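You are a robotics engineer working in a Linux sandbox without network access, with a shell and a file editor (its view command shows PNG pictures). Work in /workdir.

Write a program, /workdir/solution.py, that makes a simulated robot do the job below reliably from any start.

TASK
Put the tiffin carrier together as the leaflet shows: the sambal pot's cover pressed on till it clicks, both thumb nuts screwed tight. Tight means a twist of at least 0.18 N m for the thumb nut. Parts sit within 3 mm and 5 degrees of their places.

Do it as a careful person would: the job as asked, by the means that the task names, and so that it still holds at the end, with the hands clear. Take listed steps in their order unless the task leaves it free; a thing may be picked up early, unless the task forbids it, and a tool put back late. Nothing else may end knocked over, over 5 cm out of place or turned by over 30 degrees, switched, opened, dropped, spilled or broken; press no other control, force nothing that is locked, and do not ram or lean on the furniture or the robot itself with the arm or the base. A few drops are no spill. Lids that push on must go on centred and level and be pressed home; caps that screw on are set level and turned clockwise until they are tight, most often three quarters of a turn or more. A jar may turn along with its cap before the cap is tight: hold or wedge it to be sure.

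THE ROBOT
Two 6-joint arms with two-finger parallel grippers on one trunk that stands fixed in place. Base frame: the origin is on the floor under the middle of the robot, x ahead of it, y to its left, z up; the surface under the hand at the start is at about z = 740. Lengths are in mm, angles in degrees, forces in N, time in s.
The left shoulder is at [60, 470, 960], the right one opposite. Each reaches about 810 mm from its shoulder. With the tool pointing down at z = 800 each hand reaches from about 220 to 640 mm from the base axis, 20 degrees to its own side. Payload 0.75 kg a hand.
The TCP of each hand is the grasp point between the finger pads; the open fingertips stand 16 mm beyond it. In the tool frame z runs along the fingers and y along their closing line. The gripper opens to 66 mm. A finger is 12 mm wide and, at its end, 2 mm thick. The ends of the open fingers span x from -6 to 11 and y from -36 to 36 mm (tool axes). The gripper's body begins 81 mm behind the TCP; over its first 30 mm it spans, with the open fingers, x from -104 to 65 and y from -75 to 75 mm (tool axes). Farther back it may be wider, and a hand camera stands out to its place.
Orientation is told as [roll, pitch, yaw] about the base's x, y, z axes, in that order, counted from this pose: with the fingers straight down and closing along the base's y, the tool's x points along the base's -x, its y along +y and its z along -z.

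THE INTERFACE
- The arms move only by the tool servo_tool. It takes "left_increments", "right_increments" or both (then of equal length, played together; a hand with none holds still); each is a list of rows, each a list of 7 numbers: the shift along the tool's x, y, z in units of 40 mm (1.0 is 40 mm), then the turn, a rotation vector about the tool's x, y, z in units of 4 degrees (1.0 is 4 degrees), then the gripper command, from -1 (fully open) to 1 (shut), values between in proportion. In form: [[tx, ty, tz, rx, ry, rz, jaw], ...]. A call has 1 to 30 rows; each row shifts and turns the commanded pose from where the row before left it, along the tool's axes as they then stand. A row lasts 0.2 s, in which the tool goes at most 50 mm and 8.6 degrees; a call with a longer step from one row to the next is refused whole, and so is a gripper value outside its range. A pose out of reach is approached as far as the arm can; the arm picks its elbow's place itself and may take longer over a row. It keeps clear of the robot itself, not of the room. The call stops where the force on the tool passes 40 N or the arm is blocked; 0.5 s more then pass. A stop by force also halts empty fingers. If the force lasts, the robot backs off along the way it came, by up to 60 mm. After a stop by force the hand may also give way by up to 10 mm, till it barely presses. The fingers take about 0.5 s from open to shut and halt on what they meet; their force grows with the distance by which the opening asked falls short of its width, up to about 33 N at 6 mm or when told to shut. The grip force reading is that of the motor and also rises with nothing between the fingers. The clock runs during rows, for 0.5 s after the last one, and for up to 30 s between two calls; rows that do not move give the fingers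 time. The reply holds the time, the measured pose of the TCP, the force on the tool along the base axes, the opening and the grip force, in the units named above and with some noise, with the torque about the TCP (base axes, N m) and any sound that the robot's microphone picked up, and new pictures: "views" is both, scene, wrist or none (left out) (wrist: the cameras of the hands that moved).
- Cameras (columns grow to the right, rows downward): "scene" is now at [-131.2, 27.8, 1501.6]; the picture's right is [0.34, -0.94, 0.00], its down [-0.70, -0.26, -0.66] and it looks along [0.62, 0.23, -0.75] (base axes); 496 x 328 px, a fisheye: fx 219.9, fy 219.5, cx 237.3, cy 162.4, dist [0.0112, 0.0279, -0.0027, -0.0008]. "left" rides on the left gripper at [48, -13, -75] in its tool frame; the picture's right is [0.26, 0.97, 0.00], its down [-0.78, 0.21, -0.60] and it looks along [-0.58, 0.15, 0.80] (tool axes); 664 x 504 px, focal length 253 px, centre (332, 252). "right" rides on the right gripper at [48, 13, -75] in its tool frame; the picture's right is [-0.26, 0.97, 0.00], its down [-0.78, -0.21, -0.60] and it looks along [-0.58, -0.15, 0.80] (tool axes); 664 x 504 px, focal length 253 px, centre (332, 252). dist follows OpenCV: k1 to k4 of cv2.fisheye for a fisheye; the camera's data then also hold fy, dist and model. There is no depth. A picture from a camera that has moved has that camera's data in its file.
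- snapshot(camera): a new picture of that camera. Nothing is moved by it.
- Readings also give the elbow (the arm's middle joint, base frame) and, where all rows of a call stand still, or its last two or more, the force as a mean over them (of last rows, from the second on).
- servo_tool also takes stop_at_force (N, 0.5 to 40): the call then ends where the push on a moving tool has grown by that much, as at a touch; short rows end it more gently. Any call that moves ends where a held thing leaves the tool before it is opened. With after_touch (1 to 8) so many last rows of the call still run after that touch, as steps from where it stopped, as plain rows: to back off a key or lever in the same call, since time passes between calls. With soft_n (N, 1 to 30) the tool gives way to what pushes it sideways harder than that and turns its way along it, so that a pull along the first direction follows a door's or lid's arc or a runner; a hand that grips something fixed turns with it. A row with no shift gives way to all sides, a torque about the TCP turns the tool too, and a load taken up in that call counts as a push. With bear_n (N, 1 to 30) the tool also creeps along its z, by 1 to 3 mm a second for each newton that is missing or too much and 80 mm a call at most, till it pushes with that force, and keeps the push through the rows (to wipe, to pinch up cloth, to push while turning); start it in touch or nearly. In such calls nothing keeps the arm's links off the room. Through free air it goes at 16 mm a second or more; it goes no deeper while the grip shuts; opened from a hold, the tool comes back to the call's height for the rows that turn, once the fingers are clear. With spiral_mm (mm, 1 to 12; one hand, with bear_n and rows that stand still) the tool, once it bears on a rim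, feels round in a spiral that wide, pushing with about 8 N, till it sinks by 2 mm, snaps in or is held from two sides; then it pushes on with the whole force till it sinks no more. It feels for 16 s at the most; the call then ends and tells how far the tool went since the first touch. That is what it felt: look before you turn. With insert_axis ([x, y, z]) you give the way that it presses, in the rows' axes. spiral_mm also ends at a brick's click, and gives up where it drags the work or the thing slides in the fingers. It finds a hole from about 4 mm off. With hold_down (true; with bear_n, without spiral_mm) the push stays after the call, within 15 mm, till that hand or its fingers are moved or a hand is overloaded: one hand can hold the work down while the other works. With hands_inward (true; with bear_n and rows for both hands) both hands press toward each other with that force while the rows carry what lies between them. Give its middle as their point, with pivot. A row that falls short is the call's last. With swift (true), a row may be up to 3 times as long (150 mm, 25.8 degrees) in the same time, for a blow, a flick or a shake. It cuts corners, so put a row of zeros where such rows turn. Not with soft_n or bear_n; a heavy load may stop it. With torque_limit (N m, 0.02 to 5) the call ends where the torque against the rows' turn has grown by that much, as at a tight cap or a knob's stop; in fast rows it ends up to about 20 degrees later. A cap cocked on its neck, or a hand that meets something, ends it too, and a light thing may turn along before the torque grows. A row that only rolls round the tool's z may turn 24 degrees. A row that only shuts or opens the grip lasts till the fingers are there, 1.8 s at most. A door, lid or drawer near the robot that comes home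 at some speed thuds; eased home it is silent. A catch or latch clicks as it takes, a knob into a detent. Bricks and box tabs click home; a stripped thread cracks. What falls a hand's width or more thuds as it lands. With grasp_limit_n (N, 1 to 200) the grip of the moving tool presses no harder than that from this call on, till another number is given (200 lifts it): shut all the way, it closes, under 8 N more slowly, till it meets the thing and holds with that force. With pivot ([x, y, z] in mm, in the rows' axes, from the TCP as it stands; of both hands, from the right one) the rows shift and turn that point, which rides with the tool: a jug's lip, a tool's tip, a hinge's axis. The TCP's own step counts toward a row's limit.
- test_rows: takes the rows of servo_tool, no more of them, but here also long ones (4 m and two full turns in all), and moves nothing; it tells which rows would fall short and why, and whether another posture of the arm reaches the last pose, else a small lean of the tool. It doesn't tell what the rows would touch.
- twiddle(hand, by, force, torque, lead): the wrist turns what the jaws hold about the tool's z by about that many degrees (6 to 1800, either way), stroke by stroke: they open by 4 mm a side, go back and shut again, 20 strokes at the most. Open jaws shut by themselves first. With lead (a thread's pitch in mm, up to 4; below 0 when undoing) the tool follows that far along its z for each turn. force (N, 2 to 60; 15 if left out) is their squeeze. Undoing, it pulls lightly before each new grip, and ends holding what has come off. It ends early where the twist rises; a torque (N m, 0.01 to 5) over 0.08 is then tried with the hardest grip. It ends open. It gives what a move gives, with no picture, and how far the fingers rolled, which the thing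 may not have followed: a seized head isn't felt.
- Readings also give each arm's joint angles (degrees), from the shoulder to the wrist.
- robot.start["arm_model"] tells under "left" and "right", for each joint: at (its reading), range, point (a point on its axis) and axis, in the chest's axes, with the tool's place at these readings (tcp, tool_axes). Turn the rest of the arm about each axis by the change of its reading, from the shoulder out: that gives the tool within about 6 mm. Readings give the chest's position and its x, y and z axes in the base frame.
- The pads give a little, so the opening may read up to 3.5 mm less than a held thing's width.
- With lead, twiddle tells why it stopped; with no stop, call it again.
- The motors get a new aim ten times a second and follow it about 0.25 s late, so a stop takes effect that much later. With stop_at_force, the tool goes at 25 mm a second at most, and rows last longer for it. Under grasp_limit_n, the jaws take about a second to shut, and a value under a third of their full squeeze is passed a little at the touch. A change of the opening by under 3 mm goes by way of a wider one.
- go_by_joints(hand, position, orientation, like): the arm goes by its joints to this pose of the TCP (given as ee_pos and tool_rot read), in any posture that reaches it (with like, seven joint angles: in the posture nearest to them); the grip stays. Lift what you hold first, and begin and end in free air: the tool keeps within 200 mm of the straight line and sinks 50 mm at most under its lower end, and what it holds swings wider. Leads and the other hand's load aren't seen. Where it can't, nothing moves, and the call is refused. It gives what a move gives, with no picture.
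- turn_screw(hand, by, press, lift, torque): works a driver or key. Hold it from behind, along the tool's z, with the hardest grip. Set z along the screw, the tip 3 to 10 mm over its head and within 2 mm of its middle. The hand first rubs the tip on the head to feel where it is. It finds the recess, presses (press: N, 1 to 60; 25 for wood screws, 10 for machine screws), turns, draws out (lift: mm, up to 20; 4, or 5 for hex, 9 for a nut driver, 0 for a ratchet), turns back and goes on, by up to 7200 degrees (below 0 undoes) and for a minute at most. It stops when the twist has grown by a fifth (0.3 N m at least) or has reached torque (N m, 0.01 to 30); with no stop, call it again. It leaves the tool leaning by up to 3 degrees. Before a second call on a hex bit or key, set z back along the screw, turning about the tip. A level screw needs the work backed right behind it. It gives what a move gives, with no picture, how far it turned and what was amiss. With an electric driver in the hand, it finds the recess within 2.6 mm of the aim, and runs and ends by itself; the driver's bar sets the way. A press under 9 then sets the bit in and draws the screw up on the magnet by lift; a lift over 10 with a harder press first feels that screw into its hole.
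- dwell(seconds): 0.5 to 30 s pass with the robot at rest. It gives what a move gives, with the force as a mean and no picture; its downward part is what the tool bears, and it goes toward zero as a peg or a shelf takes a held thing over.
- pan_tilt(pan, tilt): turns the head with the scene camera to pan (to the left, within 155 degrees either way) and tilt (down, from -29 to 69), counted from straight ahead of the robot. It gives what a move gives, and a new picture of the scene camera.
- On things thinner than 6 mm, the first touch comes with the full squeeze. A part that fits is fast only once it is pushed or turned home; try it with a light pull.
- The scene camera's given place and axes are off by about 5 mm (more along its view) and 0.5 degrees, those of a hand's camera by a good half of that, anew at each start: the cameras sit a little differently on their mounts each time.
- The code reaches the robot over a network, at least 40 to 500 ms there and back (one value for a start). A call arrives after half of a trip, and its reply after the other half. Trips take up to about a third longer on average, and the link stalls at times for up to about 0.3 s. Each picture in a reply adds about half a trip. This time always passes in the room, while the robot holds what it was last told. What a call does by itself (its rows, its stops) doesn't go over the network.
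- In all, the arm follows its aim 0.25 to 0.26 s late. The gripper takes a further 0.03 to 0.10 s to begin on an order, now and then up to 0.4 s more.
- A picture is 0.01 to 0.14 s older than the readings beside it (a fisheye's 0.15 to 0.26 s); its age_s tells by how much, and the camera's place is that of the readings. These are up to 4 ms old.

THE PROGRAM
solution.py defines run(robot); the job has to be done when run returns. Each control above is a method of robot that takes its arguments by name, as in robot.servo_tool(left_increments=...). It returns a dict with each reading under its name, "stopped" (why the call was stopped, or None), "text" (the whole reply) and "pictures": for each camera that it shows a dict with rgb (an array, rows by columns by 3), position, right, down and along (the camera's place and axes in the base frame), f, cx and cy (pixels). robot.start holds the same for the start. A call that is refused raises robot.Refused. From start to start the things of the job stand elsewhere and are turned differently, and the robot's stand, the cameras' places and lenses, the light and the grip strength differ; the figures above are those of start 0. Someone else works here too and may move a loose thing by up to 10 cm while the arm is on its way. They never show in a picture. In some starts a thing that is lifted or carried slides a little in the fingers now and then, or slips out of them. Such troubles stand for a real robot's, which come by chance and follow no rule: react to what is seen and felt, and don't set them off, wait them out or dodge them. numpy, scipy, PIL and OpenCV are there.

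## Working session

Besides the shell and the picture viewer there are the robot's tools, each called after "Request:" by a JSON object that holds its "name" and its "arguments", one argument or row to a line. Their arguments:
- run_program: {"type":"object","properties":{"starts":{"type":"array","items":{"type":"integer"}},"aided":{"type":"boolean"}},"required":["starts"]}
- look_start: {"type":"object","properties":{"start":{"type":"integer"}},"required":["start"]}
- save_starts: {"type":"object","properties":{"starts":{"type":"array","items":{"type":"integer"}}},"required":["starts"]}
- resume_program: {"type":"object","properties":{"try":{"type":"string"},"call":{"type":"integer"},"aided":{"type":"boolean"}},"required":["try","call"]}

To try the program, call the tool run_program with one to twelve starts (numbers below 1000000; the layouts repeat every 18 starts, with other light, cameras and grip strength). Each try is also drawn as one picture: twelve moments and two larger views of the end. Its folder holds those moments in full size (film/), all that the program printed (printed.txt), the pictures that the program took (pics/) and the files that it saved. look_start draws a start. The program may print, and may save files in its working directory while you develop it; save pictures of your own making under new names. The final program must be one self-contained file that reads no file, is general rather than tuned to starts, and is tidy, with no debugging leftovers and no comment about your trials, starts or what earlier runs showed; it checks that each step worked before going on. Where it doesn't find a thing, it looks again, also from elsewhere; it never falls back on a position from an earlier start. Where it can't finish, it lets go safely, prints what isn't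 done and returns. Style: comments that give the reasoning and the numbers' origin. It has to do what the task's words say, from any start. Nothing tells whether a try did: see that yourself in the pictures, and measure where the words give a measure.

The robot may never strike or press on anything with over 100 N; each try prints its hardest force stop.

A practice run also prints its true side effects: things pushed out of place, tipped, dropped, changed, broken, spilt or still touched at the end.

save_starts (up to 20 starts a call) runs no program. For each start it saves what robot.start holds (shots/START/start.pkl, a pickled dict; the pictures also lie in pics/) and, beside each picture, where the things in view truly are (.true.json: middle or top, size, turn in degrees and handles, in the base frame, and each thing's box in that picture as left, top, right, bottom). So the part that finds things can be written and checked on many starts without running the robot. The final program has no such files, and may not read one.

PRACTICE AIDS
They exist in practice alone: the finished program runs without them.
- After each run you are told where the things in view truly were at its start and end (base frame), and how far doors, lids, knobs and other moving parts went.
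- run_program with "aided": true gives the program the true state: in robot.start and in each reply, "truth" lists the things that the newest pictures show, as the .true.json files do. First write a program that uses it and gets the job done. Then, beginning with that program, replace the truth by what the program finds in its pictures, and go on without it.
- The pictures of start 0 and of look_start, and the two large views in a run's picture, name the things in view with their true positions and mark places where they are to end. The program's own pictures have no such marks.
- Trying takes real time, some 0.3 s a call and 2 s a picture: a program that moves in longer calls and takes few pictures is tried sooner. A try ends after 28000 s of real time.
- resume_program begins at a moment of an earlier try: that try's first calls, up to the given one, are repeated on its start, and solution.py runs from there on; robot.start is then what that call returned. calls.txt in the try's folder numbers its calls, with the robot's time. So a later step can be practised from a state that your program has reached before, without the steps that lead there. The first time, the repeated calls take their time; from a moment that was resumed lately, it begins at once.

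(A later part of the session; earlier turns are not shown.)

View /tmp/z.png

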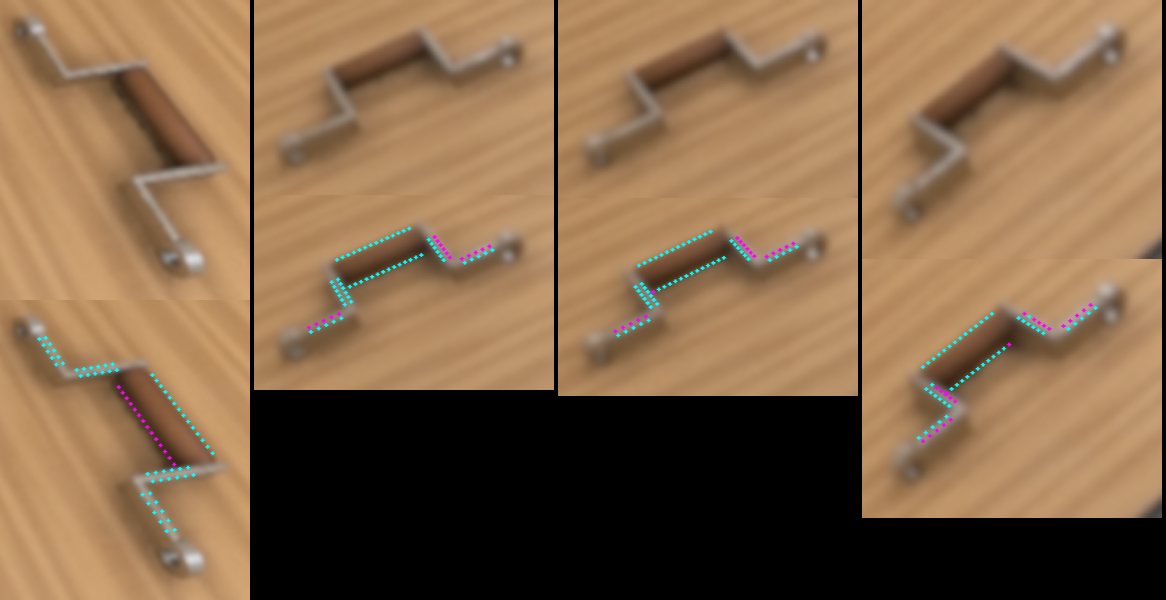

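```bash
cd /workdir; ls; ls src dev; wc -l src/*; cat dev/build.py; cat dev/dry.py
```

```text
__pycache__
dev
pics
runs
shots
solution.py
src
start0
tl.py
dev:
__pycache__
aid.py
base.py
build.py
cal.py
dry.py
fit.py
geo.py
h.py
kin.py
main.py
mods.py
mont.py
odd.sh
off.py
probe1.py
probe2.py
probe3.py
probe4.py
probe5.py
probe6.py
probe7.py
replay.py
show.py
zoom.py

src:
10_space.py
20_arm.py
30_things.py
40_vision.py
50_room.py
60_finding.py
70_handling.py
80_job.py
90_run.py
   128 src/10_space.py
   197 src/20_arm.py
   340 src/30_things.py
   300 src/40_vision.py
   323 src/50_room.py
   277 src/60_finding.py
   393 src/70_handling.py
   372 src/80_job.py
   122 src/90_run.py
  2452 total
import glob,sys
def source(upto='99'): return ''.join(open(f).read() for f in sorted(glob.glob('/workdir/src/*.py')) if f.split('/')[-1][:2]<=upto)
if __name__=='__main__':
    s=source()
    for f in sys.argv[1:]: s+='\n'+open(f).read()
    open('/workdir/solution.py','w').write(s)
"""dry.py probe layouts : kinematic dry run, perfect arm, synthetic sightings"""
import sys,os,pickle,time; sys.path.insert(0,'/workdir/dev')
os.environ['OPENBLAS_NUM_THREADS']='1'
import build
os.makedirs('/tmp/dry%d'%os.getpid(),exist_ok=True); os.chdir('/tmp/dry%d'%os.getpid())
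exec(build.source()+open('/workdir/dev/aid.py').read()+open('/workdir/'+sys.argv[1]).read())
LAY=pickle.load(open('/tmp/layouts.pkl','rb'))
class Fake:
    class Refused(Exception): pass
    def __init__(s,start):
        s.start=start; s.r={k:v for k,v in start.items() if k!='pictures'}; s.r.update(stopped=None,text='',truth=[]); s.T={}; s.rows=0; s.calls=0
        for side in('left','right'): s.T[side]=pose(Rotation.from_euler('xyz',start[side+'_tool_rot'],degrees=True).as_matrix(),start[side+'_ee_pos'])@DOWN
        s.mount={k:inverse(s.T[k])@camera_pose(start['pictures'][k]) for k in s.T}; s.read=dict(s.T)
    def reply(s,side):
        sh=np.array([60.,470*(1 if side=='left' else -1),960]); q=joints_for(sh,s.T[side])
        if q is not None: s.read[side]=joint_frames(sh,q-SAG)[-1]
        T=s.read[side]; s.r[side+'_ee_pos']=T[:3,3].tolist(); s.r[side+'_tool_rot']=Rotation.from_matrix((T@DOWN)[:3,:3]).as_euler('xyz',degrees=True).tolist(); s.calls+=1
        return dict(s.r)
    def servo_tool(s,**k):
        side='left' if 'left_increments' in k else 'right'
        for r in k[side+'_increments']:
            assert np.linalg.norm(r[:3])<=1.25 and (np.linalg.norm(r[3:6])<=2.15 or (np.abs(r[:5]).max()<1e-6 and abs(r[5])<=6)),r
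            s.T[side]=s.T[side]@from_twist(np.array(r[:6])*spread(40,4)); s.rows+=1
        s.r[side+'_grip_width']=max((1-r[6])*33,WIDTH[0] if r[6]>.99 else 0)
        return s.reply(side)
    def go_by_joints(s,hand,position,orientation,like=None):
        s.T[hand]=pose(Rotation.from_euler('xyz',orientation,degrees=True).as_matrix(),position)@DOWN; return s.reply(hand)
    def twiddle(s,hand,**k): return dict(s.reply(hand),stopped='twist')
    def snapshot(s,camera):
        C=s.read[camera]@s.mount[camera]; return dict(text='',pictures={camera:dict(rgb=np.zeros((4,4,3),np.uint8),position=C[:3,3],right=C[:3,0],down=C[:3,1],along=C[:3,2])})
DEAD_BAND*=0; WIDTH=[0]
_pick=pick
def pick(room,arm,thing,grasp): WIDTH[0]=grasp.width; return _pick(room,arm,thing,grasp)
def best_sighting(picture,kind,guess,doubt,others,rng):
    s=Sighting.__new__(Sighting); t=Thing('',kind); t.stay=Stay(guess,spread(1,1)); s.weights=picture.foresee(t,others); s.target=np.zeros(6); s.pose=guess; s.seen=inverse(picture.camera)@guess
    s.match=s.merit=s.share=float(s.weights.any()); s.misfit=s.stay=None; return s
keep=record=save=lambda *a:None
truth=lambda *a:''
FRONT=[268,215,272,218,220,222,220,272,225,230,228,230,230,230,230,230,230,230]
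def survey(room):
    if room.front: raise SystemExit
    room.front=FRONT[st]
    for t in LAY[st]:
        th=next((th for th in room.things if th.name==t['name'] and not th.stay),None)
        if not th: th=Thing(t['name'],KINDS[t['name']]); room.things.append(th)
        th.stay=Stay(truepose(t),spread(.5,.5))
has_snapped=lambda room:True
Arm.twist=property(lambda a:.1+.3*(a.opening==0))
CALIBRATION_DOUBT=CALIBRATION_DOUBT/15
def go(R):
    try: run(R)
    except SystemExit: pass
import builtins
def print(*a,**k): builtins.print(*a,**k) if k else log(*a)
for st in map(int,sys.argv[2].split(',')):
    LOG=open(f'/tmp/dry_{st}.txt','w'); t=time.time(); R=Fake(pickle.load(open(f'/workdir/shots/{st}/start.pkl','rb'))); go(R); L=open(f'/tmp/dry_{st}.txt').read().split('\n')
    builtins.print(st,'%.0fs'%(time.time()-t),R.calls,'calls',[l for l in L if l.startswith(('site','aside'))],[l.strip()[:110] for l in L if 'Error' in l or l.startswith(('Trouble','Not done','The tif'))],flush=True)
```

```bash
cd /workdir; cat src/10_space.py src/20_arm.py
```

```text
import contextlib
import functools
import itertools
import re

import cv2
import numpy as np
from scipy.linalg import block_diag, cho_factor, cho_solve
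from scipy.spatial import cKDTree
from scipy.spatial.distance import cdist
from scipy.spatial.transform import Rotation

# ----------------------------------------------------------------------------
# Poses: 4 x 4 matrices, mm.  A twist is a shift (mm) and a rotation vector (rad).
# ----------------------------------------------------------------------------


class Trouble(Exception):
    """A step did not work out; the text says what was seen or felt."""


def pose(turn=np.eye(3), place=(0, 0, 0)):
    T = np.eye(4)
    T[:3, :3], T[:3, 3] = turn, place
    return T


def shift(x=0, y=0, z=0):
    return pose(place=(x, y, z))


def about(axis, degrees):
    """A turn about axis 0, 1 or 2 (x, y or z)."""
    c, s = np.cos(np.radians(degrees)), np.sin(np.radians(degrees))
    i, j = (axis + 1) % 3, (axis + 2) % 3
    T = np.eye(4)
    T[i, i], T[i, j], T[j, i], T[j, j] = c, -s, s, c
    return T


def inverse(T):
    return pose(T[:3, :3].T, -T[:3, :3].T @ T[:3, 3])


def apply(T, points):
    return np.asarray(points, float) @ T[:3, :3].T + T[:3, 3]


def from_twist(twist):
    return pose(cv2.Rodrigues(np.array(twist[3:], float))[0], twist[:3])


def to_twist(T):
    return np.r_[T[:3, 3], Rotation.from_matrix(T[:3, :3]).as_rotvec()]


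def adjoint(T):
    """Carries a small twist from T's own axes to those that T is given in."""
    R, (x, y, z) = T[:3, :3], T[:3, 3]
    A = np.zeros((6, 6))
    A[:3, :3] = A[3:, 3:] = R
    A[:3, 3:] = np.array([[0, -z, y], [z, 0, -x], [-y, x, 0]]) @ R
    return A


def spread(mm, degrees):
    """The standard deviations of a twist; each part is one number or three."""
    return np.r_[np.ones(3) * mm, np.ones(3) * np.radians(degrees)]


def heading(T):
    return np.degrees(np.arctan2(T[1, 0] - T[0, 1], T[0, 0] + T[1, 1]))


def tilt(T):
    """The angle between T's z and the vertical, up or down."""
    return np.degrees(np.arccos(min(abs(T[2, 2]), 1)))


def level(T):
    return shift(*T[:3, 3]) @ about(2, heading(T))


def unit(v):
    return v / (np.linalg.norm(v, axis=-1, keepdims=True) + 1e-12)


# ----------------------------------------------------------------------------
# The arms' kinematics.  Link lengths and ranges are those of robot.start's
# arm model; joints turn about z, y, y, x, y, x of the link before them.
# ----------------------------------------------------------------------------

AXES = (2, 1, 1, 0, 1, 0)
UPPER_ARM, FOREARM, HAND = np.array([59.55, 0, 300]), 300.0, 199.74
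LINKS = [shift(), shift(*UPPER_ARM), shift(FOREARM), shift(), shift(), shift(HAND) @ about(1, 90)]
# The wrist stays bent one way, off its singular straight posture.  The elbow stays 14 degrees
# short of straight, so that corrections have room, and open enough to keep the hand off the shoulder.
JOINT_RANGE = np.array([[-130, 130], [-70, 68], [-65, 62], [-110, 110], [12, 120], [-170, 170]])
DOWN = about(1, 180)  # the tool at roll, pitch, yaw = 0


def joint_frames(shoulder, q):
    """The frame of each joint, and last that of the TCP."""
    frames, T = [], shift(*shoulder)
    for axis, angle, link in zip(AXES, q, LINKS):
        frames.append(T @ about(axis, angle))
        T = frames[-1] @ link
    return frames + [T]


def joints_for(shoulder, T):
    """The joint angles that give the TCP this pose, elbow up, or that come nearest to it."""
    x, y, z = T[:3, 3] - HAND * T[:3, 2] - shoulder
    upper, crook = np.linalg.norm(UPPER_ARM), np.arctan2(UPPER_ARM[0], UPPER_ARM[2])
    far = min(max(np.linalg.norm([x, y, z]), 50), upper + FOREARM - 1)
    rise = np.arctan2(z, np.hypot(x, y)) + np.arccos((upper ** 2 + far ** 2 - FOREARM ** 2) / (2 * upper * far))
    elbow = np.arccos((upper ** 2 + FOREARM ** 2 - far ** 2) / (2 * upper * FOREARM))
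    q = np.degrees([np.arctan2(y, x), np.pi / 2 - rise - crook, np.pi / 2 + crook - elbow])
    M = (about(2, q[0]) @ about(1, q[1] + q[2])).T[:3, :3] @ T[:3, :3] @ about(1, -90)[:3, :3]
    wrist = np.arctan2(M[1, 0], -M[2, 0]), np.arccos(np.clip(M[0, 0], -1, 1)), np.arctan2(M[0, 1], M[0, 2])
    return np.r_[q, np.degrees(wrist)]


def jacobian(shoulder, q):
    """The twist, in base axes about the base's origin, for a degree of each joint."""
    frames = np.array(joint_frames(shoulder, q)[:6])
    axes = frames[range(6), :3, AXES]
    return np.radians(np.c_[np.cross(frames[:, :3, 3], axes), axes].T)


# ----------------------------------------------------------------------------
# Moving an arm
# ----------------------------------------------------------------------------

OPEN = 66.0
# A moving joint trails its command by this many degrees (its friction over its
# stiffness), and gravity pulls the shoulder and elbow down by the second set.
# Both were measured by driving each joint to and fro.
DEAD_BAND = np.array([0.23, 0.7, 0.38, 0.12, 0.1, 0.36])
SAG = np.array([0, -0.9, -0.55, 0, 0, 0])
STIFFNESS = np.radians([43, 265, 227, 10.4, 37, 10.4])   # N m for a degree, from the force readings against the lag


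class Arm:
    """One arm.  All poses and joint angles are true ones: readings plus `offset`."""

    def __init__(self, robot, side):
        self.robot, self.side = robot, side
        self.sign = 1 if side == "left" else -1
        self.shoulder = np.array([60.0, 470.0 * self.sign, 960.0])
        self.offset = np.zeros(6)      # true minus read joint angles, found by Adjustment
        self.sag = SAG.copy()          # command minus reading in the middle of the dead band
        self.opening = OPEN            # as commanded
        self.held = self.grasp = self.grip = None   # the thing in the hand, how it is held, its pose in tool axes
        self.other, self.heard = None, []
        self.take_reading(robot.start)
        self.command = self.reading.copy()
        picture = robot.start["pictures"][side]
        self.focal, self.size = picture["f"], np.array(np.shape(picture["rgb"])[1::-1])
        self.middle = np.array([picture["cx"], picture["cy"]]) - 0.5  # as a pixel's index
        self.told_mount = inverse(self.tcp_at(self.reading)) @ camera_pose(picture)
        self.mount = self.told_mount.copy()

    def take_reading(self, reply):
        turn = Rotation.from_euler("xyz", reply[self.side + "_tool_rot"], degrees=True).as_matrix()
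        self.reading = joints_for(self.shoulder, pose(turn, reply[self.side + "_ee_pos"]) @ DOWN)
        self.width = reply[self.side + "_grip_width"]
        self.reply = reply

    @property
    def q(self):
        return self.reading + self.offset

    @property
    def tcp(self):
        return self.tcp_at(self.q)

    def tcp_at(self, q):
        return joint_frames(self.shoulder, q)[-1]

    def reach(self, T, spare=0):
        """The joint angles for this pose if they lie `spare` degrees within range."""
        q = joints_for(self.shoulder, T)
        if np.all(np.abs(q - self.offset - JOINT_RANGE.mean(1)) < np.ptp(JOINT_RANGE, axis=1) / 2 - spare):
            return q
        return None

    def anchor(self):
        """Rows are steps from the robot's own aim.  Only this call tells where that aim is."""
        self.command = self.reading + self.sag
        T = self.tcp_at(self.command)
        angles = Rotation.from_matrix((T @ DOWN)[:3, :3]).as_euler("xyz", degrees=True)
        self.take_reading(self.robot.go_by_joints(hand=self.side, position=T[:3, 3].tolist(), orientation=angles.tolist(),
                                                  like=list(self.reply[self.side + "_joint angles"])))

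    def send(self, rows, **options):
        """Plays rows, each a twist and the fingers' opening.  After a Trouble the arms have to be anchored anew."""
        rows = [[*map(float, twist / spread(40, 4)), 1 - 2 * opening / OPEN] for twist, opening in rows]
        for first in range(0, len(rows), 30):
            reply = self.robot.servo_tool(**{self.side + "_increments": rows[first:first + 30]}, **options)
            self.take_reading(reply)
            self.other.take_reading(reply)
            self.heard += re.findall("heard: (.*)", reply["text"])
            for arm in (self, self.other):
                if arm.held and (arm.width < arm.grasp.width / 3 or f"{arm.side} hand): the held thing left" in reply["text"]):
                    raise Trouble(f"the {arm.let_go().name} has slipped out of the {arm.side} hand")
            if reply["stopped"] or "out of reach" in reply["text"]:
                raise Trouble(f"the {self.side} arm was stopped: {reply['stopped'] or 'it fell short'}")

    def play(self, commands, rest=0):
        """Sends joint commands as rows of a length that is allowed, and `rest` rows that stand still."""
        steps = []
        for a, b in zip([self.command, *commands], commands):
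            twist = to_twist(inverse(self.tcp_at(a)) @ self.tcp_at(b))
            count = int(max(np.linalg.norm(twist[:3]) / 45, np.degrees(np.linalg.norm(twist[3:])) / 8)) + 1
            poses = [self.tcp_at(c) for c in np.linspace(a, b, count + 1)]
            steps += [to_twist(inverse(u) @ v) for u, v in zip(poses, poses[1:])]
        self.send([(step, self.opening) for step in steps + [np.zeros(6)] * rest])
        if len(commands):
            self.command = commands[-1]

    def wind(self, *moves):
        """Each move sets the fingers' opening and then sends the last joint to an angle; a
        greater one is clockwise.  The arm follows a row late, so the fingers wait for a row
        that stands still."""
        rows = []
        for self.opening, angle in moves:
            degrees = angle - self.command[5]
            count = int(abs(degrees) / 23) + 1
            rows += [(spread(0, (0, 0, turn)), self.opening) for turn in [0, *[degrees / count] * count, 0]]
            self.command = np.r_[self.command[:5], angle]
        self.send(rows)

    @property
    def twist(self):
        """The N m with which the last joint turns clockwise, its own friction included."""
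        return -self.tcp_at(self.reading)[:3, 2] @ self.reply[self.side + "_ft_torque"]

    def follow(self, way, pace=30, touching=False):
        """Goes through these joint angles, at most `pace` mm and a fifth as many degrees a row.

        A joint that is to turn is led by its dead band, so that it starts at once and
        ends on the spot; one that is to stay is put in the band's middle, where the
        noise of its aim does not stir it.  In free air the lag that is left shows the sag."""
        commands = []
        for a, b in zip([self.q, *way], way):
            sense = np.sign(b - a) * (np.abs(b - a) > 0.02)
            probes = [self.tcp_at(a + (b - a) * t) for t in np.linspace(0, 1, 7)]
            size = np.max([np.linalg.norm(to_twist(inverse(u) @ v).reshape(2, 3), axis=1)
                           for u, v in zip(probes, probes[1:])], axis=0) * 6
            count = int(max(size[0], 5 * np.degrees(size[1])) / pace) + 1
            commands += [a + (b - a) * (k + 1) / count - self.offset + self.sag + DEAD_BAND * sense for k in range(count)]
        self.play(commands, rest=1)
        if not touching:
            lag = self.command - self.reading - self.sag - DEAD_BAND * sense
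            self.sag = self.sag + 0.5 * np.abs(sense) * np.clip(lag, -1, 1)

    def go(self, way):
        """Goes through these joint angles and stops at each, so that no corner is cut."""
        for q in way:
            if np.abs(q - self.q).max() > 0.3:
                self.follow([q])

    def miss(self, goal, point=(0, 0, 0)):
        """How far a point of the tool is from its place at the goal, and the turn left."""
        now = self.tcp
        return np.r_[apply(goal, point) - apply(now, point), to_twist(goal @ inverse(now))[3:]]

    def line(self, start, goal, step=15):
        """Joint angles along the straight way between two poses."""
        twist = to_twist(inverse(start) @ goal)
        count = int(np.linalg.norm(twist[:3]) / step) + 1
        return np.array([joints_for(self.shoulder, start @ from_twist(twist * (k + 1) / count)) for k in range(count)])

    def steer(self, goal, point=(0, 0, 0), pace=15, touching=False):
        """One straight move to the goal.

        The three big joints stick and cannot be turned by a hair.  Where that would
        be needed they stay, and the wrist, which follows better, brings `point`
        (tool axes) to its place sideways and sets the heading."""
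        way = self.line(self.tcp, goal)
        turn = way[-1] - self.q
        change = np.where((np.abs(turn) < [0.1, 0.2, 0.25, 0, 0, 0]), -turn, 0)
        J = (adjoint(shift(*-apply(goal, point))) @ jacobian(self.shoulder, way[-1]))[[0, 1, 5]] * [[1], [1], [100]]
        change[3:] = -np.linalg.solve(J[:, 3:].T @ J[:, 3:] + 0.02 * np.eye(3), J[:, 3:].T @ J @ change)
        self.follow(list(way + change * (np.arange(len(way))[:, None] + 1) / len(way)), pace, touching)

    def settle(self, goal, point=(0, 0, 0), within=0.5, height=2.0, touching=False):
        """Steers till the point is `within` so many mm sideways and `height` in height.
        A move scatters by about 0.8 mm sideways and 2.5 mm in height, so this takes a few.
        A hand that has landed on something is 8 mm short or more; a smaller lag is sag."""
        for turn in range(10):
            miss = self.miss(goal, point)
            if max(np.hypot(*miss[:2]), 60 * abs(miss[5]), 25 * np.hypot(*miss[3:5])) < within and abs(miss[2]) < height:
                return
            self.steer(goal, point, touching=touching and (turn > 4 or np.linalg.norm(miss[:3]) > 6.5))

    def drop_of(self, mm, point):
        """The turn of the shoulder alone that lowers a point of the tool by so many mm."""
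        reach = np.hypot(*(apply(self.tcp, point) - self.shoulder)[:2])
        return np.array([0, np.degrees(mm / reach), 0, 0, 0, 0])

    def push(self, newtons, point):
        """Presses straight down with a point of the tool that is in touch.  Each joint is
        sent ahead by what it yields under that load, so nothing is pushed sideways."""
        levers = np.degrees(adjoint(shift(*-apply(self.tcp, point))) @ jacobian(self.shoulder, self.q))[2] / 1000
        lead = -newtons * levers / STIFFNESS
        lead += np.clip(lead, -DEAD_BAND, DEAD_BAND)
        self.play(list(np.linspace(self.command, self.reading + self.sag + lead, 5)[1:]), rest=2)

    def let_go(self):
        """Notes that the held thing is no longer in the hand, and returns it."""
        thing = self.held
        thing.stay = Stay(thing.pose, spread(1.5, 1.5))
        self.held = thing.holder = None
        return thing

    def set_opening(self, opening):
        self.opening = float(np.clip(opening, 0, OPEN))
        self.play([], rest=3)


def camera_pose(picture):
    u, _, v = np.linalg.svd(np.transpose([picture["right"], picture["down"], picture["along"]]))
    return pose(u @ v, picture["position"])
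```

```bash
cd /workdir; cat src/30_things.py
```

```text
# ----------------------------------------------------------------------------
# The things.  Each has its own axes: the origin in the middle of its foot, z up,
# x along its lugs or its length.  The sizes were measured in pictures taken
# from several sides with calibrated cameras.
#
# An outline is a list of edges; an edge is rows of: a point, the direction along
# the edge, the direction outward, and its shade (+1: lighter outside, -1: darker
# outside, 0: either).  Outlines depend on `eye`, the camera's place in those axes.
# ----------------------------------------------------------------------------

TABLE, TRAY_FLOOR = 740.0, 744.0
ROD_X, ROD_TOP = 69.0, 168.8
ROUND = 15   # degrees between the grasps that are tried on a round thing


def circle(radius, z, count, shade=0, x=0, arc=(0, 360)):
    angle = np.radians(arc[0] + (arc[1] - arc[0]) * (np.arange(count) + 0.5) / count)
    c, s, zero = np.cos(angle), np.sin(angle), np.zeros(count)
    return np.array([x + radius * c, radius * s, zero + z, -s, c, zero, c, s, zero, zero + shade]).T


def facing(edge, eye):
    return np.sum((eye - edge[:, :3]) * edge[:, 6:9], axis=1) > 0


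def near_half(edge, eye):
    return edge[facing(edge, eye)]


def band(radius, z_near, z_far, count, eye, shade=0):
    """The outline of a short upright band: at one height in front, at another behind."""
    edge = circle(radius, z_far, count, shade)
    edge[facing(edge, eye), 2] = z_near
    return edge


def stroke(a, b, count, outward=(0, 0, 1), shade=0):
    a, b = np.array(a, float), np.array(b, float)
    points = a + (b - a) * (np.arange(count)[:, None] + 0.5) / count
    return np.c_[points, np.tile([*unit(b - a), *outward, shade], (count, 1))]


def flanks(a, b, radius, count, eye, shade=0):
    """The two lines that bound a cylinder from a to b, as seen from the eye."""
    a, b = np.array(a, float), np.array(b, float)
    along = unit(b - a)
    toward = eye - a - along * ((eye - a) @ along)
    lean = min(radius / np.linalg.norm(toward), 0.99)
    across = np.sqrt(1 - lean ** 2) * np.cross(along, unit(toward))
    return np.vstack([stroke(a + radius * out, b + radius * out, count, out, shade)
                      for out in (lean * unit(toward) + across, lean * unit(toward) - across)])


def both_ends(edges):
    """These edges and their twins, half a turn about z."""
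    return [np.vstack([edge, edge * [-1, -1, 1, -1, -1, 1, -1, -1, 1, 1]]) for edge in edges]


def both_sides(edge):
    return np.vstack([edge, edge * [1, -1, 1, 1, -1, 1, 1, -1, 1, 1]])


def lug_eyes(z):
    return both_ends([circle(9.55, z, 16, 0, ROD_X, (-125, 125)), circle(3.97, z, 12, 0, ROD_X),
                      both_sides(stroke((56, 6.9, z), (61, 6.9, z), 2))])


def tier_outline(eye):
    """The dark blue band round the rim, the foot and flanks of the wall, the two eyes."""
    return [band(52.3, 51, 48.7, 60, eye, -1), band(55, 48.8, 51, 60, eye), near_half(circle(54.5, 5.8, 40), eye),
            flanks((0, 0, 10), (0, 0, 42), 54.5, 6, eye), *lug_eyes(47.4)]


def lid_outline(eye):
    return [circle(55.1, 9.1, 70, -1), near_half(circle(10.05, 9.4, 20, 1), eye),
            flanks((0, 0, 10), (0, 0, 23), 10.05, 4, eye, 1), *lug_eyes(10.5)]


def frame_outline(eye):
    lug = [both_sides(stroke((56, 10.6, 3.4), (79, 10.6, 3.4), 6, (0, 1, 0))),
           stroke((79.9, -9, 3.4), (79.9, 9, 3.4), 6, (1, 0, 0))]
    # The rods mirror what is round them; their threaded ends show better.
    rods = [edge for x in (ROD_X, -ROD_X) for edge in (
        flanks((x, 0, 8), (x, 0, 152), 2.87, 20, eye), flanks((x, 0, 155), (x, 0, 167), 2.95, 8, eye),
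        circle(2, 168.8, 10, 0, x), near_half(circle(2.95, 154.5, 8, 0, x), eye))]
    return [circle(51.85, 9.3, 50), circle(55, 9.3, 50), *both_ends(lug), *rods]


def handle_outline(eye):
    end = [circle(9.55, 5, 20, 0, ROD_X, (-125, 125)), circle(3.47, 5, 12, 1, ROD_X),
           both_sides(stroke((38, 7.9, 2.1), (60, 7.9, 2.1), 5, (0, 1, 0))),
           stroke((33.2, -7, 49.5), (33.2, 7, 49.5), 4, (1, 0, 0)), stroke((30.3, -7, 49.5), (30.3, 7, 49.5), 4, (-1, 0, 0)),
           both_sides(stroke((33.2, 7.7, 8), (33.2, 7.7, 46), 5, (0, 1, 0)))]
    return [flanks((-26, 0, 42), (26, 0, 42), 8.8, 14, eye), *both_ends(end)]


def half_line(mm, eye):
    """Half the width that a light line seems to have; from afar, blur makes it some 2.5 pixels wide."""
    return np.clip(np.linalg.norm(eye) / 200, mm / 2, 2)


def handle_side_outline(eye):
    """From the side, the grip shows and the edge of the strap."""
    y, half = 7.9 * np.sign(eye[1]), half_line(2.5, eye)
    strap = [edge for end, way in itertools.product((1, -1), repeat=2) for edge in (
        stroke((end * 31.75 + way * half, y, 6), (end * 31.75 + way * half, y, 32), 6, (way, 0, 0), -1),
        stroke((end * 37, y, 1 + way * half), (end * 60, y, 1 + way * half), 5, (0, 0, way), -1))]
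    return [flanks((-26, 0, 42), (26, 0, 42), 8.8, 14, eye), *strap]


def pot_outline(eye):
    half = half_line(1.86, eye)
    return [circle(21.17 - half, 30, 36, 1), circle(21.17 + half, 30, 36, -1), near_half(circle(21.9, 1.3, 24), eye),
            flanks((0, 0, 4), (0, 0, 26), 21.9, 4, eye)]


def cover_outline(eye):
    return [circle(25.1, 10.6, 48), near_half(circle(25, 0, 48), eye), flanks((0, 0, 1), (0, 0, 10), 25, 2, eye)]


def nut_outline(eye):
    return [circle(12.6, 15.8, 32), circle(3.07, 15.8, 12, 1), near_half(circle(12.55, 3.8, 24), eye),
            flanks((0, 0, 5), (0, 0, 14), 12.55, 4, eye)]


def divider_outline(eye):
    """The plate's outline; its thickness shows on the side that is turned away."""
    front = 1.55 * np.sign(eye[1])
    ends = [stroke((x, y, 4), (x, y, 33), 8, (x / 50.15, 0, 0)) for x in (50.15, -50.15)
            for y in [-front if eye[0] / x > 1 else front]]
    return [stroke((-47, -front, 37), (47, -front, 37), 20, (0, -front, 0)),
            stroke((-47, front, 37), (47, front, 37), 20, (0, front, 0)),
            stroke((-47, front, 0.4), (47, front, 0.4), 16, (0, 0, -1)), *ends]


def tray_outline(eye):
    """The near edges show at the foot, the far ones at the rim, which is 11 or 14 mm high."""
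    edges = np.vstack(both_ends([stroke((150, -135, 12.5), (150, 135, 12.5), 20, (1, 0, 0), 1),
                                 stroke((-125, 160, 12.5), (125, 160, 12.5), 20, (0, 1, 0), 1)]))
    edges[facing(edges, eye), 2] = 0
    return [edges]


def leaflet_outline(eye):
    """The printed face, which leans back from its lower edge, the y axis."""
    return [stroke((0, -205, 0), (0, 205, 0), 40, (-1, 0, 0), -1),
            both_sides(stroke((2, 210, 5), (60, 210, 165), 14, (0, 1, 0), -1))]


def twice(*boxes):
    return [*boxes, *[(-x1, -x0, -y1, -y0, z0, z1) for x0, x1, y0, y1, z0, z1 in boxes]]


class Kind:
    """A shape.  Its body is rings (x, inner and outer radius, z from, z to), upright
    on the x axis, and boxes (x, y and z, each from and to).  It looks the same after a turn
    by `period` degrees.  `plain` is the share of its outline that shows as edges at best."""

    def __init__(self, outline, rings=(), boxes=(), period=180, plain=1.0):
        self.outline, self.period, self.plain = outline, period, plain
        self.upright, self.rest = self, np.eye(4)   # see Fallen
        self.rings, self.boxes = np.reshape(rings, (-1, 5)), np.reshape(boxes, (-1, 6))
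        # Points on the body for keeping the hands off it, closer together than a finger is wide.
        points = []
        for x, inner, outer, low, high in self.rings:
            for z in np.linspace(high, low, int((high - low) / 9) + 2):
                points.append(circle(outer, z, int(outer) + 3, x=x)[:, :3])
            points += [circle(r, high, int(r) + 1, x=x)[:, :3] for r in np.arange(inner, outer - 2, 12)]
        for box in self.boxes:
            points.append(list(itertools.product(*[np.linspace(a, b, int((b - a) / 8) + 2) for a, b in box.reshape(3, 2)])))
        self.points = np.vstack(points)
        self.radius, self.height = np.hypot(*self.points[:, :2].T).max(), self.points[:, 2].max()

    def edges(self, eye):
        return np.vstack(self.outline(eye))

    def hides(self, points, eye, grow):
        """Which points the body, grown by so many mm, hides from the eye."""
        ray = eye - points + 1e-9
        low, high = self.boxes[:, None, ::2] - grow, self.boxes[:, None, 1::2] + grow
        a, b = (low - points) / ray, (high - points) / ray
        hidden = (np.minimum(a, b).max(2).clip(0) < np.maximum(a, b).min(2).clip(None, 1)).any(0)
        x, inner, outer, low, high = self.rings.T[:, :, None]
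        a, b = (low - grow - points[:, 2]) / ray[:, 2], (high + grow - points[:, 2]) / ray[:, 2]
        enter, leave = np.minimum(a, b).clip(0), np.maximum(a, b).clip(None, 1)
        # Between those heights the ray's distance from the axis must pass through the ring's width.
        dx, dy = points[:, 0] - x, points[:, 1]
        closest = np.clip(-(dx * ray[:, 0] + dy * ray[:, 1]) / (ray[:, 0] ** 2 + ray[:, 1] ** 2), enter, leave)
        first, least, last = (np.hypot(dx + t * ray[:, 0], dy + t * ray[:, 1]) for t in (enter, closest, leave))
        return hidden | ((enter < leave) & (least < outer + grow) & (np.maximum(first, last) > inner - grow)).any(0)


class Fallen:
    """The kind `upright` as it lies on its side, again with z up.  `rest` is its pose in
    these axes; the outline is given in the upright ones."""

    def __init__(self, upright, outline):
        self.upright, self.outline, self.period, self.plain = upright, outline, 360, 1.0
        self.rest = shift(0, upright.height / 2, upright.points[:, 1].max()) @ about(0, 90)
        self.points = apply(self.rest, upright.points)
        self.radius, self.height = np.hypot(*self.points[:, :2].T).max(), self.points[:, 2].max()

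    def edges(self, eye):
        edges, turn = np.vstack(self.outline(apply(inverse(self.rest), eye))), self.rest[:3, :3]
        return np.c_[apply(self.rest, edges[:, :3]), edges[:, 3:6] @ turn.T, edges[:, 6:9] @ turn.T, edges[:, 9]]

    def hides(self, points, eye, grow):
        return self.upright.hides(apply(inverse(self.rest), points), apply(inverse(self.rest), eye), grow)


def lugs(low, high):
    return [(x, 4, 9.5, low, high) for x in (ROD_X, -ROD_X)], twice((55, 61, -6.9, 6.9, low, high))


def tier(rings=(), boxes=()):
    eyes, necks = lugs(43.5, 47.4)
    return Kind(tier_outline, [(0, 52.3, 54.5, 4, 51), (0, 0, 51.5, 0, 4), *eyes, *rings], [*necks, *boxes])


FRAME = Kind(frame_outline, [(0, 51.85, 55, 0, 9.3), (0, 0, 52, 0, 3.6), (ROD_X, 0, 2.9, 3, 168), (-ROD_X, 0, 2.9, 3, 168)],
             twice((55, 79.9, -10.6, 10.6, 0, 3.4)))
SLOTTED_TIER = tier(boxes=twice((-5.3, 5.3, 43, 52, 4, 35)))
PLAIN_TIER = tier()
SEATED_TIER = tier(rings=[(0, 22.56, 26.2, 4, 12.1)])
LID = Kind(lid_outline, [(0, 0, 55, 0, 9.1), (0, 0, 10, 9, 25), *lugs(7, 10.5)[0]], lugs(7, 10.5)[1])
HANDLE = Kind(handle_outline, [(x, 3.5, 9.3, 0, 5) for x in (ROD_X, -ROD_X)],
              [(-30, 30, -6.2, 6.2, 35.8, 48.2), *twice((30.3, 33.2, -7.7, 7.7, 0, 49.5), (33, 60, -7.9, 7.9, 0, 2.1))])
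# The pot mirrors what is round it, so one side of its rim often does not show.
POT = Kind(pot_outline, [(0, 20.2, 22, 1.3, 30), (0, 0, 20, 0, 2)], period=ROUND, plain=0.8)
COVER = Kind(cover_outline, [(0, 0, 25, 0, 10.6)], period=ROUND)
NUT = Kind(nut_outline, [(0, 3, 12.55, 3.8, 15.8), (0, 3, 6, 0, 4)], period=ROUND)
DIVIDER = Kind(divider_outline, boxes=[(-50.15, 50.15, -1.55, 1.55, 0.4, 37)])
# These two are narrow enough to topple.
FALLEN = {HANDLE: Fallen(HANDLE, handle_side_outline), DIVIDER: Fallen(DIVIDER, divider_outline)}
RACK = Kind(None, boxes=[(-30, 30, -9, 9, 0, 11)])   # the divider stands in it at first
# A tray is its rim, and the two low pegs that it may have at the back.
TRAY = Kind(tray_outline, boxes=[*twice((145, 150, -160, 160, 0, 14), (-150, 150, 155, 160, 0, 14)),
                                 (104, 110, 6, 12, 4, 9), (104, 110, -132, -126, 4, 9)])
LEAFLET = Kind(leaflet_outline, boxes=[(z * 0.364, z * 0.364 + 1, -210, 210, z, z + 1) for z in range(1, 266, 12)])


def twins(kind, T):
    """The poses in which a thing looks just as it does at T."""
    return [T @ about(2, angle) for angle in range(0, 360, kind.period)]


def nearest_twin(kind, T, like):
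    return min(twins(kind, T), key=lambda twin: np.abs(twin - like)[:3, :3].sum())


class Thing:
    def __init__(self, name, kind):
        self.name, self.kind = name, kind
        self.stay = None       # where it is now; None while it is not found
        self.hints = []        # poses at which to look for it first, should it be lost
        self.holder = None     # the arm that holds it
        self.seat = None       # its pose in the frame's axes, once it is fitted
        self.is_snug = False   # for a nut: it has met the handle

    @property
    def pose(self):
        return self.holder.tcp @ self.holder.grip if self.holder else self.stay.pose


class Stay:
    """A spell in which a thing stands still: its pose, and what is known of it without
    pictures.  That is `guess`, in the axes of the stay `base` if it rides on another thing,
    and `doubt`, given as standard deviations or as a covariance in its own axes."""

    def __init__(self, guess, doubt, base=None):
        self.base = base
        self.expect(guess, doubt)
        self.pose = self.expected.copy()

    def expect(self, guess, doubt):
        self.guess, self.doubt = guess.copy(), doubt if doubt.ndim == 2 else np.diag(doubt ** 2)

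    @property
    def expected(self):
        return self.base.pose @ self.guess if self.base else self.guess


# ----------------------------------------------------------------------------
# The hand's body, in tool axes: blocks that taper from one rectangle (z, x from,
# x to, y from, y to) to another.  The task gives its span; the finer shape is
# from pictures of one hand taken by the other.
# ----------------------------------------------------------------------------

FINGER = [(16, -2, 10, 0, 2.5), (-35, -20, 24, 0, 24), (-48, -26, 33, 0, 27), (-76, -24, 30, 0, 27)]


class Body:
    """Convex blocks, each as its corners and its six outward planes."""

    def __init__(self, blocks):
        self.corners = np.array([[(x, y, z) for z, x0, x1, y0, y1 in block for x in (x0, x1) for y in (y0, y1)]
                                 for block in blocks], float)
        a, b, c = (self.corners[:, k] for k in ([0, 4, 0, 2, 0, 1], [1, 5, 1, 3, 2, 3], [2, 6, 4, 6, 4, 5]))
        normals = unit(np.cross(b - a, c - a))
        self.normals = normals * np.sign(np.sum(normals * (a - self.corners.mean(1, keepdims=True)), 2, keepdims=True))
        self.offsets = np.sum(self.normals * a, 2, keepdims=True)

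    def points(self):
        """A grid of points through each block, 20 mm apart at most."""
        grids = []
        for corners in self.corners:
            x, y, z = (np.c_[np.linspace(1, 0, n), np.linspace(0, 1, n)] for n in (np.ptp(corners, axis=0) / 20).astype(int) + 2)
            grids.append(np.einsum("ai,bj,ck,ijkd->abcd", z, x, y, corners.reshape(2, 2, 2, 3)).reshape(-1, 3))
        return np.vstack(grids)

    def distance(self, points):
        """From each block to each point; a little too small off the corners."""
        return (self.normals @ points.T - self.offsets).max(1)

    def hides(self, points, eye, grow):
        here = self.normals @ points.T - self.offsets - grow
        rate = self.normals @ (eye - points).T + 1e-9
        enter = np.where(rate < 0, -here / rate, 0).max(1).clip(0)
        leave = np.where(rate > 0, -here / rate, 1).min(1).clip(None, 1)
        return (enter < leave).any(0)


def block(x0, x1, y0, y1, z0, z1):
    return (z0, x0, x1, y0, y1), (z1, x0, x1, y0, y1)


def fingers(opening):
    return [[(z, x0, x1, side * (y0 + opening / 2), side * (y1 + opening / 2)) for z, x0, x1, y0, y1 in pair]
            for side in (1, -1) for pair in zip(FINGER, FINGER[1:])]


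def hand_body(sign, opening):
    return Body(fingers(opening) + [
        block(-20, 26, -75, 75, -75, -103),                          # the fingers' rail
        block(-105, 34, -24, 24, -85, -140),                         # the motor and its bracket
        block(28, 64, -13 * sign - 12, -13 * sign + 12, -70, -95),   # the camera
        block(-42, 42, -42, 42, -130, -240)])                        # the wrist
```

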